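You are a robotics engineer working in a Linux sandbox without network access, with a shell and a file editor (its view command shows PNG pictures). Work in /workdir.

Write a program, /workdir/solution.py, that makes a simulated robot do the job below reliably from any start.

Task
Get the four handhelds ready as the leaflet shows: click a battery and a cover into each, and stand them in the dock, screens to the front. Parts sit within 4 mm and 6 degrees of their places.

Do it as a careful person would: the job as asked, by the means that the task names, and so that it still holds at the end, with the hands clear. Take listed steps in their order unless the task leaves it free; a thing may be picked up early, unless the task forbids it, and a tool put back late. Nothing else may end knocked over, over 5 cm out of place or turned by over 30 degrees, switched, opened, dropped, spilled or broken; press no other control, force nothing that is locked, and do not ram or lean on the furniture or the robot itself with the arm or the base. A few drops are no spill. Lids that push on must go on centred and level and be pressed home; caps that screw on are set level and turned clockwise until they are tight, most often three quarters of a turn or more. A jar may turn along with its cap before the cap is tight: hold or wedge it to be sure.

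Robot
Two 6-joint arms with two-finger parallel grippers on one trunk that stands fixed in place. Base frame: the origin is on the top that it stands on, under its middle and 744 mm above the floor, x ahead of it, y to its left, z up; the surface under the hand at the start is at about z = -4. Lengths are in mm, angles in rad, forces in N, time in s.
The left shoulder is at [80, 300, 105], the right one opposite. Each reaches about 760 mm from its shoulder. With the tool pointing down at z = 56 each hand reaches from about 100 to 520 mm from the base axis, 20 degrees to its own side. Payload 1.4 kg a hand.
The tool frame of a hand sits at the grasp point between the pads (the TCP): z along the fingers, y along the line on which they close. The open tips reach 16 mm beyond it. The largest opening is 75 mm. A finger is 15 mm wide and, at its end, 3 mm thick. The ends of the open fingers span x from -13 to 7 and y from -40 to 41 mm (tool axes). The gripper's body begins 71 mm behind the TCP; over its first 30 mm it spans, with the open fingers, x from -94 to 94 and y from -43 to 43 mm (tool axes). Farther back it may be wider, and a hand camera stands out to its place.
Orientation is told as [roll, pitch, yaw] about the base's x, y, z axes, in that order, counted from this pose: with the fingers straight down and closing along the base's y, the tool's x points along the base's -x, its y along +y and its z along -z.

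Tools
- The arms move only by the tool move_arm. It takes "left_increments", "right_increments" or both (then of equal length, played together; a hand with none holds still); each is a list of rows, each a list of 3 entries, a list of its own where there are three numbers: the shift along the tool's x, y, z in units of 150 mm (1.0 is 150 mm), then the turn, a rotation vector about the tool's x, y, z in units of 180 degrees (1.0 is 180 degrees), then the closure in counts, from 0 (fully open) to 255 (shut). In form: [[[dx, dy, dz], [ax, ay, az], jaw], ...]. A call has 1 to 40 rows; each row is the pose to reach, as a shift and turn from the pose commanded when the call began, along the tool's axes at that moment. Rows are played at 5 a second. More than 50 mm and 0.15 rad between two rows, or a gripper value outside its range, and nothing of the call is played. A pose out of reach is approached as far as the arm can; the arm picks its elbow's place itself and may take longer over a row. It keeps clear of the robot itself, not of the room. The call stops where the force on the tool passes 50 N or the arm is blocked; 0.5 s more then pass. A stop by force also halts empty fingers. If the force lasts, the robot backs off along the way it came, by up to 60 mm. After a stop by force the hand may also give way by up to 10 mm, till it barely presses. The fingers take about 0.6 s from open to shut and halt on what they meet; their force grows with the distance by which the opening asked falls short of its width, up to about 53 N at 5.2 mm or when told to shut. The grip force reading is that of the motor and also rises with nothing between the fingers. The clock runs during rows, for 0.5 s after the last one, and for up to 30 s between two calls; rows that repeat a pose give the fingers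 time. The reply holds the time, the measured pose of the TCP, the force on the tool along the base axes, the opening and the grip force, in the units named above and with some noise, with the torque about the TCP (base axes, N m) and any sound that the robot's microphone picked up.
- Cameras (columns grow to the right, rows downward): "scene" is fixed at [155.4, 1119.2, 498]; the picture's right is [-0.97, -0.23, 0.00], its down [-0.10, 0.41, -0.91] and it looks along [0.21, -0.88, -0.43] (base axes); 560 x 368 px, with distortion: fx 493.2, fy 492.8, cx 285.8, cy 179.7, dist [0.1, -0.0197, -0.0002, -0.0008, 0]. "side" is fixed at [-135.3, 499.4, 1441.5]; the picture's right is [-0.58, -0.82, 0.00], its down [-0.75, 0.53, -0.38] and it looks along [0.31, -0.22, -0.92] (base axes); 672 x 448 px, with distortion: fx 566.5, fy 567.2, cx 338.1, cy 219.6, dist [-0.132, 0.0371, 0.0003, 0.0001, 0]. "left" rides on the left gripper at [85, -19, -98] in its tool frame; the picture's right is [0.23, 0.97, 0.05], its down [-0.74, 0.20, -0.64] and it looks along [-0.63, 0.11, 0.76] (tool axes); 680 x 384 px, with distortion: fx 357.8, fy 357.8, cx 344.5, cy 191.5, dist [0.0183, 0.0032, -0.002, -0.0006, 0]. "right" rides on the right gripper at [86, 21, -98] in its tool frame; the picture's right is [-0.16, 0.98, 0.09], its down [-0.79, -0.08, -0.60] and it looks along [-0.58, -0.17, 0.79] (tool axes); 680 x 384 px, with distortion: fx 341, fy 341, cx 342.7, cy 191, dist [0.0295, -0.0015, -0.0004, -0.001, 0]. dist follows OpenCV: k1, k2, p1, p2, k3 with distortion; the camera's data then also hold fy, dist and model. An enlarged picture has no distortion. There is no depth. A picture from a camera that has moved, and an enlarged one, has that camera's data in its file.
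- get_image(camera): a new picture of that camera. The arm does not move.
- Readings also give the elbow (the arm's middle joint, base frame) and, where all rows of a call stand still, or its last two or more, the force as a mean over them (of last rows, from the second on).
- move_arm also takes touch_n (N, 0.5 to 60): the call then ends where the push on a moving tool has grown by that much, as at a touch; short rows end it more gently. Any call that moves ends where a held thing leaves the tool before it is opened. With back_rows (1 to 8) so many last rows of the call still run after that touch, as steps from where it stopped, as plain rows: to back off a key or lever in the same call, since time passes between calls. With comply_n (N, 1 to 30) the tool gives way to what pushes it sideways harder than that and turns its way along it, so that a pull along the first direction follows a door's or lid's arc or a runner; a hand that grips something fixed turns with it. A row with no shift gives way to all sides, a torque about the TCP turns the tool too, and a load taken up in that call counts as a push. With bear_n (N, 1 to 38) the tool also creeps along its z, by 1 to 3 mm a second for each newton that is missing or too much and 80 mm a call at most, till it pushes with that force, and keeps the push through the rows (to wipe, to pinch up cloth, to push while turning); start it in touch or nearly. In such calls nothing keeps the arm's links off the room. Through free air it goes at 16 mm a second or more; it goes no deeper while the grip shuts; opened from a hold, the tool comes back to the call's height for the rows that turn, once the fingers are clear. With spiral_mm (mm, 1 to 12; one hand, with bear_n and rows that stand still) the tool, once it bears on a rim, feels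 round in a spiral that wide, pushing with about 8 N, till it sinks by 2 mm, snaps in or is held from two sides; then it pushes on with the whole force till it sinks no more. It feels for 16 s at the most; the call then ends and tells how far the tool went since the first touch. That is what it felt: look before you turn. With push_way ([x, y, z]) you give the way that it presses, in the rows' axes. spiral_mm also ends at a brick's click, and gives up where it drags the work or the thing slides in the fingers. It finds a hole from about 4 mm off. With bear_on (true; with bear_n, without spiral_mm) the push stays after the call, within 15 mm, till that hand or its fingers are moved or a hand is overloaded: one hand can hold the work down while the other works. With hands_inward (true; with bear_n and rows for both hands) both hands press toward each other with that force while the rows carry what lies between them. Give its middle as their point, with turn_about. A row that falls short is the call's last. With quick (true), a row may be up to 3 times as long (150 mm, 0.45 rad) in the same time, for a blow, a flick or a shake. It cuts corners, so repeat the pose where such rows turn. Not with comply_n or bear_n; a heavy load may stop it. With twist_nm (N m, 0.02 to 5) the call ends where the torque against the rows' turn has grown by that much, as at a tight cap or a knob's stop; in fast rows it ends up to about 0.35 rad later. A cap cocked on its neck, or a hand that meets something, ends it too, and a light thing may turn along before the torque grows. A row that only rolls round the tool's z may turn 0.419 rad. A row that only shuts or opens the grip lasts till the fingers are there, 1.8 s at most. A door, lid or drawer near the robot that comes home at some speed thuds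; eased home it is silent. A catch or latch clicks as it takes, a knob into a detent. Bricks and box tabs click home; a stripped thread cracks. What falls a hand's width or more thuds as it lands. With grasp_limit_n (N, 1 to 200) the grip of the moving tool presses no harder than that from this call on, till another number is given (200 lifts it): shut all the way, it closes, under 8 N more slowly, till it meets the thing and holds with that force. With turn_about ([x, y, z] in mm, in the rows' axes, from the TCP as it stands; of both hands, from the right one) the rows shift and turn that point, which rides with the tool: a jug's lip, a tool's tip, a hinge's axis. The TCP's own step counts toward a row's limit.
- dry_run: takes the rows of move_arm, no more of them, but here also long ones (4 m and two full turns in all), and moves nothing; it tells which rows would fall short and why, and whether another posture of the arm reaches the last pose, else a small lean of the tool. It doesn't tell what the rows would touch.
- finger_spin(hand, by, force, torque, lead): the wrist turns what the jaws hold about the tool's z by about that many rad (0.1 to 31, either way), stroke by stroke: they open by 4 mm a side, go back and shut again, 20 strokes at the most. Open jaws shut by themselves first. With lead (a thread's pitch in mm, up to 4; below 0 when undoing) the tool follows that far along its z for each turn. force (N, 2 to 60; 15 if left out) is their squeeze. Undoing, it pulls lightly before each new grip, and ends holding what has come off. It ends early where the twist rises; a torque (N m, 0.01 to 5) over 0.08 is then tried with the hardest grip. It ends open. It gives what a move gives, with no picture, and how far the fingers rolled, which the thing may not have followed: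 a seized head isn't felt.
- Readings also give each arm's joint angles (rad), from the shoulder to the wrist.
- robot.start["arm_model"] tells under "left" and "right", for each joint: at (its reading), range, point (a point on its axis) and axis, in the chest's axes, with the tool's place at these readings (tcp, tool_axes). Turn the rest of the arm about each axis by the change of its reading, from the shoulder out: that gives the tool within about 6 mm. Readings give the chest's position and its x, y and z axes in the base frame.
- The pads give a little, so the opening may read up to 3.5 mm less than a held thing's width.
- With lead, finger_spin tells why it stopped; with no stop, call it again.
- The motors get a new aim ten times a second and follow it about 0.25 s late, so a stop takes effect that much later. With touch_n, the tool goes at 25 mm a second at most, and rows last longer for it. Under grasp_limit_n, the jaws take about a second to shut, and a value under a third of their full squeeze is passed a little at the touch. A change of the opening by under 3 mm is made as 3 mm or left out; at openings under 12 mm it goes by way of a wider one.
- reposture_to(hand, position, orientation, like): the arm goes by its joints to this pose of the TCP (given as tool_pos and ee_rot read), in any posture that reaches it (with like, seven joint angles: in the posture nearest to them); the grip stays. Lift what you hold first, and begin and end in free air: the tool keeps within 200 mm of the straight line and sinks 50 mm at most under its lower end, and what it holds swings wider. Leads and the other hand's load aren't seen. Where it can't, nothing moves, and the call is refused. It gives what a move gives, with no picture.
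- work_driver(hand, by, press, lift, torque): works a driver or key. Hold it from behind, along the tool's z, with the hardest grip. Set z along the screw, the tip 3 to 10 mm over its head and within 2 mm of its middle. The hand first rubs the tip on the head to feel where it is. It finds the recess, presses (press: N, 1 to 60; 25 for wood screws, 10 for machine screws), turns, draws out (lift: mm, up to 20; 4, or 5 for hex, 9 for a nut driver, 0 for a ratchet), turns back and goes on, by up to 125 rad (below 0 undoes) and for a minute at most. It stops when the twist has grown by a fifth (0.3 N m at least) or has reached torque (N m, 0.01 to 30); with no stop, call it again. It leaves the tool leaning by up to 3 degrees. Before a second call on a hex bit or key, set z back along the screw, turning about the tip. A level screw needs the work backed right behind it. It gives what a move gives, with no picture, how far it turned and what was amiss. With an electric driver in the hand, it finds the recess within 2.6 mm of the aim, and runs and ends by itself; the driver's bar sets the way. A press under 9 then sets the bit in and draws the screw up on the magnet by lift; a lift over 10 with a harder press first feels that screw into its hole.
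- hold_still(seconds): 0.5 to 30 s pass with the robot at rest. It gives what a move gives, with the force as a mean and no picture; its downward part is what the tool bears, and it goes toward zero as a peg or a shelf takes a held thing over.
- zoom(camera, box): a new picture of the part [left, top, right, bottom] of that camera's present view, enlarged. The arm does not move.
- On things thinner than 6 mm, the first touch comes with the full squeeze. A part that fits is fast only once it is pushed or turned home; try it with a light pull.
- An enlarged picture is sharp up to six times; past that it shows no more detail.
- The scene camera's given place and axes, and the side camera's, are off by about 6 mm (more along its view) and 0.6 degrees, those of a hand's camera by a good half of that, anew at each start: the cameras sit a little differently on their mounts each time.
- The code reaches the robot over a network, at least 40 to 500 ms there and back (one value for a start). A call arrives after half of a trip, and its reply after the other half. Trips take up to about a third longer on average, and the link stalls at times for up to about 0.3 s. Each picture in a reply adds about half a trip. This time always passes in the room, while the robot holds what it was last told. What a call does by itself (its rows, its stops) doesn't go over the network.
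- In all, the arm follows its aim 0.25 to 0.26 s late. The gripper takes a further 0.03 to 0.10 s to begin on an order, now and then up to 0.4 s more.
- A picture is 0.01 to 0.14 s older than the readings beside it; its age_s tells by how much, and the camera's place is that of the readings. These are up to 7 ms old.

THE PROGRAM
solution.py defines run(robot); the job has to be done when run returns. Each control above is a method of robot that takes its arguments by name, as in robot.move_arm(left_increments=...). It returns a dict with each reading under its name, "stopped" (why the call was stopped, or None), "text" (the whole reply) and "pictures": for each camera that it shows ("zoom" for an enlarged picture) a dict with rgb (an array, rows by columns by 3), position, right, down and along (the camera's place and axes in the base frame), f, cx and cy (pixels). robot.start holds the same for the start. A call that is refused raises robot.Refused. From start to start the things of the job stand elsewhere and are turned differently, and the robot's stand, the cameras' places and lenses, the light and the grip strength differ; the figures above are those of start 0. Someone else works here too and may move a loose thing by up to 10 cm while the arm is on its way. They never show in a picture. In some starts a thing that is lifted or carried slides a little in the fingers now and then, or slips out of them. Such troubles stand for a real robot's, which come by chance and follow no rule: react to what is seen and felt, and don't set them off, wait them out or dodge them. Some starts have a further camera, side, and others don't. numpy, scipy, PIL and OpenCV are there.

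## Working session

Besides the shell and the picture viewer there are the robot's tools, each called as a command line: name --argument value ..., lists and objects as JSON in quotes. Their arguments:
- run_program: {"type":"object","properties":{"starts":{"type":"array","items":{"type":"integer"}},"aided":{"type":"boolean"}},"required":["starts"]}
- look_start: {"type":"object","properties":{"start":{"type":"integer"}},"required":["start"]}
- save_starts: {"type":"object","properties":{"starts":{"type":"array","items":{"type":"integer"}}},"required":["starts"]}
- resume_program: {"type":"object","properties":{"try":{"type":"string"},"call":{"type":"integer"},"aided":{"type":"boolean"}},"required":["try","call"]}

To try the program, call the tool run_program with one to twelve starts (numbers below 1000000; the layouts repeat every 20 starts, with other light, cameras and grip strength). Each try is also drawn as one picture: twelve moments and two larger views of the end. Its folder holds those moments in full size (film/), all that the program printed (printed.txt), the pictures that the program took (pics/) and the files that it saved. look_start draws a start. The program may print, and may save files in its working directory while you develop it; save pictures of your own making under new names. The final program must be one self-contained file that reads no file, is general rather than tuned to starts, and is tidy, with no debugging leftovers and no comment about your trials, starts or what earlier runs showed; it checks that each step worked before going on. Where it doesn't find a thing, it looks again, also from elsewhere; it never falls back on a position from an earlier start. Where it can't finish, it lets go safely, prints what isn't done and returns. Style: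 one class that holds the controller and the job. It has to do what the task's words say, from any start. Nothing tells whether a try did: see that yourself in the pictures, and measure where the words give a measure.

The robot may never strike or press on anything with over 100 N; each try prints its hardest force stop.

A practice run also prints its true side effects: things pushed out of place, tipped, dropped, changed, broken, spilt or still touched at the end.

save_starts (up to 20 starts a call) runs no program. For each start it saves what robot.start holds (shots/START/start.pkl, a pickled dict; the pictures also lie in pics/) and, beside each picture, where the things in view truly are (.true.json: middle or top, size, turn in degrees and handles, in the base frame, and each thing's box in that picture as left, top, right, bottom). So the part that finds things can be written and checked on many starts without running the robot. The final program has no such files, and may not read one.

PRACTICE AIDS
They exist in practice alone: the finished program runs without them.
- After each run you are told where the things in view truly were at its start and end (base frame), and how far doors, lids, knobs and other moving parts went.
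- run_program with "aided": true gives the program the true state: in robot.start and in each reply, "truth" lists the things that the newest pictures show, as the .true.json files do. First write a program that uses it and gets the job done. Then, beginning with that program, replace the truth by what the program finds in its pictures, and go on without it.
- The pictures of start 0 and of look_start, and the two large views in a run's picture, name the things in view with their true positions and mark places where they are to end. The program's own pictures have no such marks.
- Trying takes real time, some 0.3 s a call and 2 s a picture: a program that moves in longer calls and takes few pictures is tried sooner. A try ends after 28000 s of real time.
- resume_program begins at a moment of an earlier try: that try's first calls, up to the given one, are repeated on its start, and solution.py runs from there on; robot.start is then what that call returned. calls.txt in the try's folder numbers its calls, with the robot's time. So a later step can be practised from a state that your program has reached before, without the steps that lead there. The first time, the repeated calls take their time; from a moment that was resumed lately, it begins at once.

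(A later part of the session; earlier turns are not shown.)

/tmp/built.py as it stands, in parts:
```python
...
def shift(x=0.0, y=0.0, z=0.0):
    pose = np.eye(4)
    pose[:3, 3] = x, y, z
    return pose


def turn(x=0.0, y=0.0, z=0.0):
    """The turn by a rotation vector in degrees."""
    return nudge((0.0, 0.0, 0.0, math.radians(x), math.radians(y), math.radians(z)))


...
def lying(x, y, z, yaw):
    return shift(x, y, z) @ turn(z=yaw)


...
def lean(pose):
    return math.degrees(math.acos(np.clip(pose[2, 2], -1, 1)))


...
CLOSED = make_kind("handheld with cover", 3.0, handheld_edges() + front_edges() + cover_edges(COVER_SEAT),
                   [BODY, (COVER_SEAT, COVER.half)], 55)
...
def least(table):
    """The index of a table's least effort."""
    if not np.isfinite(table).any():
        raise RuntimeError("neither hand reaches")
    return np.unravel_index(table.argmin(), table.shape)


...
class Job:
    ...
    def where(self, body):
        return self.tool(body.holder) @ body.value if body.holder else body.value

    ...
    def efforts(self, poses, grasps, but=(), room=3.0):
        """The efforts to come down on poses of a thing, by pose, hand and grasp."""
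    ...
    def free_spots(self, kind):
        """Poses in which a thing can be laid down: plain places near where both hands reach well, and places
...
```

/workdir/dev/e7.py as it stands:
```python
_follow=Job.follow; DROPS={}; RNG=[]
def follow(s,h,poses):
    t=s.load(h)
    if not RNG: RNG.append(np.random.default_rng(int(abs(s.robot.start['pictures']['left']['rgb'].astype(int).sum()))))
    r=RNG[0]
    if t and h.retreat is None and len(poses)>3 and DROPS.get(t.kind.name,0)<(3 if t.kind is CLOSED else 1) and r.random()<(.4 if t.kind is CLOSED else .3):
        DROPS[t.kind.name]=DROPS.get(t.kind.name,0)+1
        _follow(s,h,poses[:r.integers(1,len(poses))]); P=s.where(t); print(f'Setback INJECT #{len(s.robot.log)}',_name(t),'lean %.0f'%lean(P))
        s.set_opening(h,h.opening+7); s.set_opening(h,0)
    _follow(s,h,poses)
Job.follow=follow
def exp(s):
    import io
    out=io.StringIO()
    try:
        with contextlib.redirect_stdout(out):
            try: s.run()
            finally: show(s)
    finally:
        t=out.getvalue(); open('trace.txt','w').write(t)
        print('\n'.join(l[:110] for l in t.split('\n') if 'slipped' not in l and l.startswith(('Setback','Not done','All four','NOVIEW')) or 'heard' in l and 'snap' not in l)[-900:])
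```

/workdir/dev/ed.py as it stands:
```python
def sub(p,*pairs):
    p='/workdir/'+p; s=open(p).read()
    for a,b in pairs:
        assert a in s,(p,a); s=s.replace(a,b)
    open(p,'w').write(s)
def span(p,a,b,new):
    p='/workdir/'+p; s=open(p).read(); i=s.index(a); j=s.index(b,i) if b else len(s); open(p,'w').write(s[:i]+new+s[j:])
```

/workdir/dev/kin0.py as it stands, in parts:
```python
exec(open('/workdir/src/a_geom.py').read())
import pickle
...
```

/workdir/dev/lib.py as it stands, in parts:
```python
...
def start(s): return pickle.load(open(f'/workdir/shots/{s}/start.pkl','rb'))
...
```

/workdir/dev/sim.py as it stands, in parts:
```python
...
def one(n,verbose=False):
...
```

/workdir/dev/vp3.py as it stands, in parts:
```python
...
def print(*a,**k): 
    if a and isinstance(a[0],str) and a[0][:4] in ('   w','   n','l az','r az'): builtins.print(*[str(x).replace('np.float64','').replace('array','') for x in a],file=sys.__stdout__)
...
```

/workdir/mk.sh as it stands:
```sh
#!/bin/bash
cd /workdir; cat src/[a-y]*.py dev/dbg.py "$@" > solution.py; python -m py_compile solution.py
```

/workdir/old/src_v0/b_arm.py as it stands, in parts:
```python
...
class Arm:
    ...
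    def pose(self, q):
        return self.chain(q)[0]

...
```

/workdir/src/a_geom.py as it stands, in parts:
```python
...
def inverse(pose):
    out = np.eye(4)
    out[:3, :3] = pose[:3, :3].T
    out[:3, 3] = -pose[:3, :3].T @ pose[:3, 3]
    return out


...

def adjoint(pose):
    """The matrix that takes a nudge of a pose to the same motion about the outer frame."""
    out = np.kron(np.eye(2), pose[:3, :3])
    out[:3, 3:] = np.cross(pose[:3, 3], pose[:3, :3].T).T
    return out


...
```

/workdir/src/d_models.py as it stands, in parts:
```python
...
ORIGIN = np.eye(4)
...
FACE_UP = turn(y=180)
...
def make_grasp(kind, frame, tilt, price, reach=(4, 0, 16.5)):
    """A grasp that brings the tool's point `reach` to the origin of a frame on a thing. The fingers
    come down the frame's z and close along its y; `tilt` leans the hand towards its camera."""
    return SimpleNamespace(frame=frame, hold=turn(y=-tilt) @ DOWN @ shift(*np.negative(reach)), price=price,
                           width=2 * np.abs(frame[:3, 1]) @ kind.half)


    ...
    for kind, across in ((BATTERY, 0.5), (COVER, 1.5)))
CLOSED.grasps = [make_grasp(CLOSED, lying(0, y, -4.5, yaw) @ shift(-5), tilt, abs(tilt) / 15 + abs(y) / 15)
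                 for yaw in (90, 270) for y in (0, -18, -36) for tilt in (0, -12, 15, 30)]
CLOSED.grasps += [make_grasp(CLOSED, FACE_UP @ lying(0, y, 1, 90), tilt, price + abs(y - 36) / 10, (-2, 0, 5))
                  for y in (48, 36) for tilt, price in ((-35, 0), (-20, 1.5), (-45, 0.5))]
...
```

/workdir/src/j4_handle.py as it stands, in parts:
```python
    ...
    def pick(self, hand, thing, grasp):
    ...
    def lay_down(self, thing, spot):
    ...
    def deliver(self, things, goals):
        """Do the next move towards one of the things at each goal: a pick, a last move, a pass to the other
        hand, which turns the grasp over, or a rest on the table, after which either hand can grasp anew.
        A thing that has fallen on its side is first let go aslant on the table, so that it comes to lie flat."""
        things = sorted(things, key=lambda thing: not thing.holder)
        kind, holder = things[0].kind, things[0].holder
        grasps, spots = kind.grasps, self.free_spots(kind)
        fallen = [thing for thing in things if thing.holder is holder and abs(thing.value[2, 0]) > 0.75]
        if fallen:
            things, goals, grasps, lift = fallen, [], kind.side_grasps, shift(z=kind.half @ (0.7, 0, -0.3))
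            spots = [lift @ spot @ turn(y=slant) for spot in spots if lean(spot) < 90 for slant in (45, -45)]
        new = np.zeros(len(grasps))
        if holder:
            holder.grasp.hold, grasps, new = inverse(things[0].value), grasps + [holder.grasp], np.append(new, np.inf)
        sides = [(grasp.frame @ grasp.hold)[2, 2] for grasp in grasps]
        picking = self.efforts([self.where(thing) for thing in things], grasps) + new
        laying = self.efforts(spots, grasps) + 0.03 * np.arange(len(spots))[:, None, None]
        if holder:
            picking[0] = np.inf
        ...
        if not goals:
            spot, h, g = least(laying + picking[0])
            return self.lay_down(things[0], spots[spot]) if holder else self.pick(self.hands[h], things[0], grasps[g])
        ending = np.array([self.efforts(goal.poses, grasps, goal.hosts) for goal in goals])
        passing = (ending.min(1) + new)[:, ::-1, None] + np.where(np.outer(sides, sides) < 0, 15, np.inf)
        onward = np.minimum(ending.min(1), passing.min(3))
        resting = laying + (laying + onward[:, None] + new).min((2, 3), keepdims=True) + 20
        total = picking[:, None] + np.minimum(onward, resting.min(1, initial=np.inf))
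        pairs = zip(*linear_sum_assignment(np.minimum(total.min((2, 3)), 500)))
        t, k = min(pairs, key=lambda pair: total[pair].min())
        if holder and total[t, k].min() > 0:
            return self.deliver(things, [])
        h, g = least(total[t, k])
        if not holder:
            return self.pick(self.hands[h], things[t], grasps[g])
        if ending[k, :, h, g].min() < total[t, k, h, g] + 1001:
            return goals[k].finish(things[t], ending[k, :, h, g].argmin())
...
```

```bash
cd /workdir/dev && export OMP_NUM_THREADS=1 OPENBLAS_NUM_THREADS=1 && cat ../src/b_arm.py | sed -n 1,73p; cat > t3.py <<'E'
from sim import *
for n in (81,83):
    job=one(n); t=[t for t in job.things if abs(t.value[2,0])>.75][0]; kind=CLOSED; G=kind.side_grasps
    print(t.value[:3,3]); print(job.efforts([t.value],G)[0].round(0))
    for sl in (45,35):
        spots=[shift(z=kind.half @ (0.7, 0, -0.3)) @ spot @ turn(y=slant) for spot in job.free_spots(kind) if lean(spot) < 90 for slant in (sl, -sl)]
        print(len(spots)); print(job.efforts(spots,G).min(0).round(0))
E
python t3.py
```

```text
# ---------------------------------------------------------------- kinematics

JOINTS = [0, 1, 3, 4, 5, 6]  # the third reading belongs to no joint
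SQUARE = np.array([0, 0, np.pi / 2, np.pi / 2, np.pi / 2, 0])  # upper arm up, tool down


def make_arm(model, chest):
    """An arm of a yaw joint, three parallel joints, a side tilt and a roll, told from its foot."""
    points, axes = np.array(model["point"], float)[JOINTS] + chest, np.array(model["axis"], float)[JOINTS]
    foot = points[0] * (1, 1, 0)
    arm = SimpleNamespace(foot=shift(*foot), points=points - foot, axes=axes / np.linalg.norm(axes, axis=1)[:, None],
                          at=np.array(model["at"], float)[JOINTS], limits=np.array(model["range"], float)[JOINTS],
                          tool=shift(*(np.array(model["tcp"]) + chest - foot)))
    arm.tool[:3, :3] = Rotation.from_matrix(np.array(model["tool_axes"]).T).as_matrix()
    arm.tool, arm.points, arm.axes = chain(arm, SQUARE)
    arm.at, p = SQUARE, arm.points
    arm.sense = np.sign([arm.axes[0, 2], arm.axes[4, 0], arm.axes[5, 2]])
    arm.wrist = apply(inverse(arm.tool), [p[5, 0], p[5, 1], p[4, 2]])
    arm.shoulder = p[1, [0, 2]]
    arm.upper = p[2, 2] - p[1, 2]
    arm.fore = math.hypot(p[3, 0] - p[2, 0], p[3, 2] - p[2, 2])
    arm.crook = math.atan2(p[3, 2] - p[2, 2], p[3, 0] - p[2, 0])
    arm.neck = p[3, 2] - p[4, 2]
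    return arm


def chain(arm, q):
    """The tool's pose, and a point and the direction of each joint's axis."""
    rot, pos = np.eye(3), np.zeros(3)
    points, axes = np.empty((6, 3)), np.empty((6, 3))
    for i in range(6):
        points[i], axes[i] = rot @ arm.points[i] + pos, rot @ arm.axes[i]
        rot = rot @ cv2.Rodrigues(arm.axes[i] * (q[i] - arm.at[i]))[0]
        pos = points[i] - rot @ arm.points[i]
    pose = shift(*pos)
    pose[:3, :3] = rot
    return pose @ arm.tool, points, axes


def posture_of(arm, pose):
    """A pose as the wrist's bearing, radius and height, and the tool's pitch, tilt and roll."""
    x, y, height = apply(pose, arm.wrist)
    bearing = math.atan2(y, x)
    c, s = math.cos(bearing), math.sin(bearing)
    m = np.array([[c, s, 0], [-s, c, 0], [0, 0, 1]]) @ pose[:3, :3] @ DOWN[:3, :3]
    return np.array([bearing, math.hypot(x, y), height, math.atan2(m[0, 2], m[2, 2]),
                     -math.asin(max(-1.0, min(1.0, m[1, 2]))), math.atan2(m[1, 0], m[1, 1])])


def pose_of(arm, posture):
    bearing, _, _, pitch, tilt, roll = np.degrees(posture)
    return (turn(z=bearing) @ shift(posture[1], 0, posture[2]) @ turn(y=pitch) @ turn(x=tilt) @ turn(z=roll)
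            @ DOWN @ shift(*-arm.wrist))


def joints_of(arm, pose):
    """The joint angles of a pose, limits aside; a pose that is too far away stretches the arm."""
    bearing, radius, height, pitch, tilt, roll = posture_of(arm, pose)
    out = radius + arm.neck * math.sin(pitch) - arm.shoulder[0]
    up = height + arm.neck * math.cos(pitch) - arm.shoulder[1]
    cosine = (out ** 2 + up ** 2 - arm.upper ** 2 - arm.fore ** 2) / (2 * arm.upper * arm.fore)
    bend = math.acos(max(-1.0, min(1.0, cosine)))
    first = math.atan2(out, up) - math.atan2(arm.fore * math.sin(bend), arm.upper + arm.fore * math.cos(bend))
    second = bend + arm.crook
    return np.array([bearing * arm.sense[0], first, second, pitch + np.pi - first - second,
                     np.pi / 2 + tilt * arm.sense[1], roll * arm.sense[2]])


def slack(arm, q):
    """Degrees that the joint nearest to its end has left; below 0 out of reach."""
    return math.degrees(min((q - arm.limits[:, 0]).min(), (arm.limits[:, 1] - q).min(), q[2] - arm.crook - 0.25))
81 ok docked 0 calls 164 t 336 cpu 23 relays 1 0 0 blind 0 overs 1 setbacks 20 leaf 999 
[284. 241.  25.]
[[inf inf inf inf inf inf inf inf inf inf inf inf  3.  4.  3.  4.]
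 [inf inf inf inf inf inf inf inf inf inf inf inf inf inf inf inf]]
80
[[inf inf inf inf  1.  2.  2.  3.  1.  2.  2.  3. inf inf inf inf]
 [ 1.  2.  3.  4.  3.  4. inf inf inf inf  4.  5.  2.  3.  2.  3.]]
80
[[inf inf inf inf  1.  3.  2.  4.  1.  3.  2.  4. inf inf inf inf]
 [ 2.  3.  3.  4. inf  8. inf inf inf inf inf  9.  2.  3.  3.  4.]]
83 ok docked 0 calls 174 t 357 cpu 22 relays 1 1 0 blind 0 overs 1 setbacks 20 leaf 40 1
[273. 197.  22.]
[[inf inf inf inf inf inf inf inf inf inf inf inf  3.  4.  3.  4.]
 [inf inf inf inf inf inf inf inf inf inf inf inf inf inf inf inf]]
36
[[inf inf inf inf  1.  2.  3.  3.  2.  2.  2.  3. inf inf inf inf]
 [inf  3. inf  4. inf inf inf inf inf inf inf inf inf  3. inf  4.]]
36
[[inf inf inf inf  1.  3.  3.  4.  2.  3.  2.  4. inf inf inf inf]
 [inf  4. inf  5. inf inf inf inf inf inf inf inf inf  4. inf  5.]]
```

```bash
cd /workdir/dev && export OMP_NUM_THREADS=1 OPENBLAS_NUM_THREADS=1 && python - <<'E'
from ed import *
sub('src/d_models.py',
('''CLOSED.grasps = [make_grasp(CLOSED, lying(0, y, -4.5, yaw) @ shift(-5), tilt, abs(tilt) / 15 + abs(y) / 15)
                 for yaw in (90, 270) for y in (0, -18, -36) for tilt in (0, -12, 15, 30)]
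''','''CLOSED.grasps = [make_grasp(CLOSED, face @ lying(0, y, -4.5, yaw) @ shift(-5), tilt, price + (abs(tilt) + abs(y)) / 15)
                 for face, ys, price in ((ORIGIN, (0, -18, -36), 0), (FACE_UP, (0,), 25))
                 for yaw in (90, 270) for y in ys for tilt in (0, -12, 15, 30)]
'''))
sub('src/j4_handle.py',('for spot in spots if lean(spot) < 90 for slant','for spot in sorted(spots, key=lean) for slant'))
E
(python sim.py 80 81 82 85 86 87 > /tmp/a.txt 2>&1 & python sim.py 83 84 88 89 90 91 > /tmp/b.txt 2>&1; wait); cat /tmp/a.txt /tmp/b.txt | cut -c1-200; python -c "
from lib import *
print(np.degrees(start(0)['arm_model']['left']['range']).T)"
```

```text
80 ok docked 4 calls 262 t 571 cpu 23 relays 1 1 1 blind 0 overs 4 setbacks 0 leaf 999 
81 ok docked 4 calls 254 t 550 cpu 24 relays 1 0 2 blind 0 overs 3 setbacks 0 leaf 999 
82 ok docked 3 calls 240 t 506 cpu 36 relays 1 1 1 blind 0 overs 3 setbacks 20 leaf 999 
85 ok docked 4 calls 266 t 588 cpu 28 relays 1 1 1 blind 0 overs 4 setbacks 0 leaf 999 
86 ok docked 0 calls 166 t 349 cpu 11 relays 1 0 0 blind 0 overs 1 setbacks 20 leaf 999 
87 ok docked 4 calls 250 t 531 cpu 24 relays 1 0 1 blind 0 overs 4 setbacks 0 leaf 61 1
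83 ok docked 4 calls 264 t 557 cpu 24 relays 1 1 2 blind 0 overs 3 setbacks 0 leaf 40 1
84 ok docked 4 calls 254 t 539 cpu 26 relays 1 0 1 blind 0 overs 4 setbacks 0 leaf 103 66
88 ok docked 4 calls 263 t 573 cpu 27 relays 1 0 2 blind 0 overs 4 setbacks 0 leaf 999 
89 ok docked 4 calls 262 t 568 cpu 26 relays 1 1 1 blind 0 overs 4 setbacks 0 leaf 999 
90 ok docked 4 calls 250 t 539 cpu 27 relays 1 0 1 blind 0 overs 4 setbacks 0 leaf 999 
91 ok docked 3 calls 229 t 494 cpu 37 relays 1 0 1 blind 0 overs 3 setbacks 20 leaf 73 50
[[-148.  -88.    0.    2.  -88.    2. -118.]
 [ 173.  118.    0.  175.   88.  178.  118.]]
```

```bash
cd /workdir/dev && export OMP_NUM_THREADS=1 OPENBLAS_NUM_THREADS=1 && python - <<'E'
from ed import *
span('src/j4_handle.py','''        things = sorted(things, key=lambda thing: not thing.holder)''','''        pairs = zip''',
'''        things = sorted(things, key=lambda thing: (not thing.holder, sideways(thing.value)))
        kind, holder = things[0].kind, things[0].holder
        grasps, spots = kind.grasps, self.free_spots(kind)
        if sideways(things[0].value):
            goals, grasps, lift = [], kind.side_grasps, shift(z=kind.half @ (0.7, 0, -0.3))
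            spots = [lift @ spot @ turn(y=slant) for spot in sorted(spots, key=lean) for slant in (45, -45)]
        new = np.zeros(len(grasps))
        if holder:
            holder.grasp.hold, grasps, new = inverse(things[0].value), grasps + [holder.grasp], np.append(new, np.inf)
        picking = self.efforts([self.where(thing) for thing in things], grasps) + new
        laying = self.efforts(spots, grasps) + 0.03 * np.arange(len(spots))[:, None, None]
        if holder:
            picking[0] = np.inf
            picking[0, int(holder.side < 0), -1] = -1000
        if not goals:
            spot, h, g = least(laying + picking[0])
            return self.lay_down(things[0], spots[spot]) if holder else self.pick(self.hands[h], things[0], grasps[g])
        ending = np.array([self.efforts(goal.poses, grasps, goal.hosts) for goal in goals])
        onward, sides = ending.min(1), [(grasp.frame @ grasp.hold)[2, 2] for grasp in grasps]
        for _ in range(4):
            passing = (onward + new)[:, ::-1, None] + np.where(np.outer(sides, sides) < 0, 40, np.inf)
            resting = laying + (laying + onward[:, None] + new).min((2, 3), keepdims=True) + 20
            onward = np.min([onward, passing.min(3), resting.min(1, initial=np.inf)], axis=0)
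        total = picking[:, None] + onward
''')
sub('src/a_geom.py',('''def adjoint(pose):''','''def sideways(pose):
    return abs(pose[2, 0]) > 0.75


def adjoint(pose):'''))
E
(python sim.py 80 82 86 92 93 1 5 9 > /tmp/a.txt 2>&1 & python sim.py 91 94 95 96 97 3 22 27 > /tmp/b.txt 2>&1; wait); cat /tmp/a.txt /tmp/b.txt | cut -c1-200
```

```text
80 ok docked 4 calls 275 t 595 cpu 27 relays 1 1 2 blind 0 overs 4 setbacks 0 leaf 999 
82 ok docked 4 calls 268 t 580 cpu 31 relays 1 1 2 blind 0 overs 3 setbacks 0 leaf 999 
86 ok docked 4 calls 255 t 546 cpu 15 relays 1 0 1 blind 0 overs 4 setbacks 0 leaf 999 
92 ok docked 4 calls 254 t 543 cpu 25 relays 1 0 2 blind 0 overs 3 setbacks 0 leaf 6 1
93 ok docked 4 calls 252 t 554 cpu 28 relays 1 0 1 blind 0 overs 4 setbacks 0 leaf 999 
1 ok docked 4 calls 229 t 488 cpu 25 relays 0 0 0 blind 0 overs 4 setbacks 0 leaf 999 
5 ok docked 4 calls 243 t 520 cpu 28 relays 0 1 0 blind 0 overs 4 setbacks 0 leaf 999 
9 ok docked 4 calls 242 t 513 cpu 27 relays 0 1 0 blind 0 overs 4 setbacks 0 leaf 999 
91 ok docked 4 calls 254 t 543 cpu 28 relays 1 0 2 blind 0 overs 3 setbacks 0 leaf 73 23
94 ok docked 4 calls 257 t 562 cpu 24 relays 1 0 1 blind 0 overs 4 setbacks 0 leaf 65 186
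95 ok docked 4 calls 246 t 534 cpu 24 relays 1 0 1 blind 0 overs 3 setbacks 0 leaf -6 1
96 ok docked 4 calls 266 t 578 cpu 29 relays 1 0 3 blind 0 overs 3 setbacks 0 leaf 999 
97 ok docked 3 calls 232 t 486 cpu 29 relays 1 0 1 blind 0 overs 3 setbacks 20 leaf 19 1
3 ok docked 4 calls 243 t 538 cpu 24 relays 0 1 0 blind 0 overs 4 setbacks 0 leaf 38 73
22 ok docked 4 calls 243 t 519 cpu 27 relays 0 1 0 blind 0 overs 4 setbacks 0 leaf 999 
27 ok docked 4 calls 233 t 491 cpu 22 relays 0 0 0 blind 0 overs 4 setbacks 0 leaf 61 1
```

```bash
cd /workdir && ./mk.sh dev/e7.py
```

```text
(no output)
```

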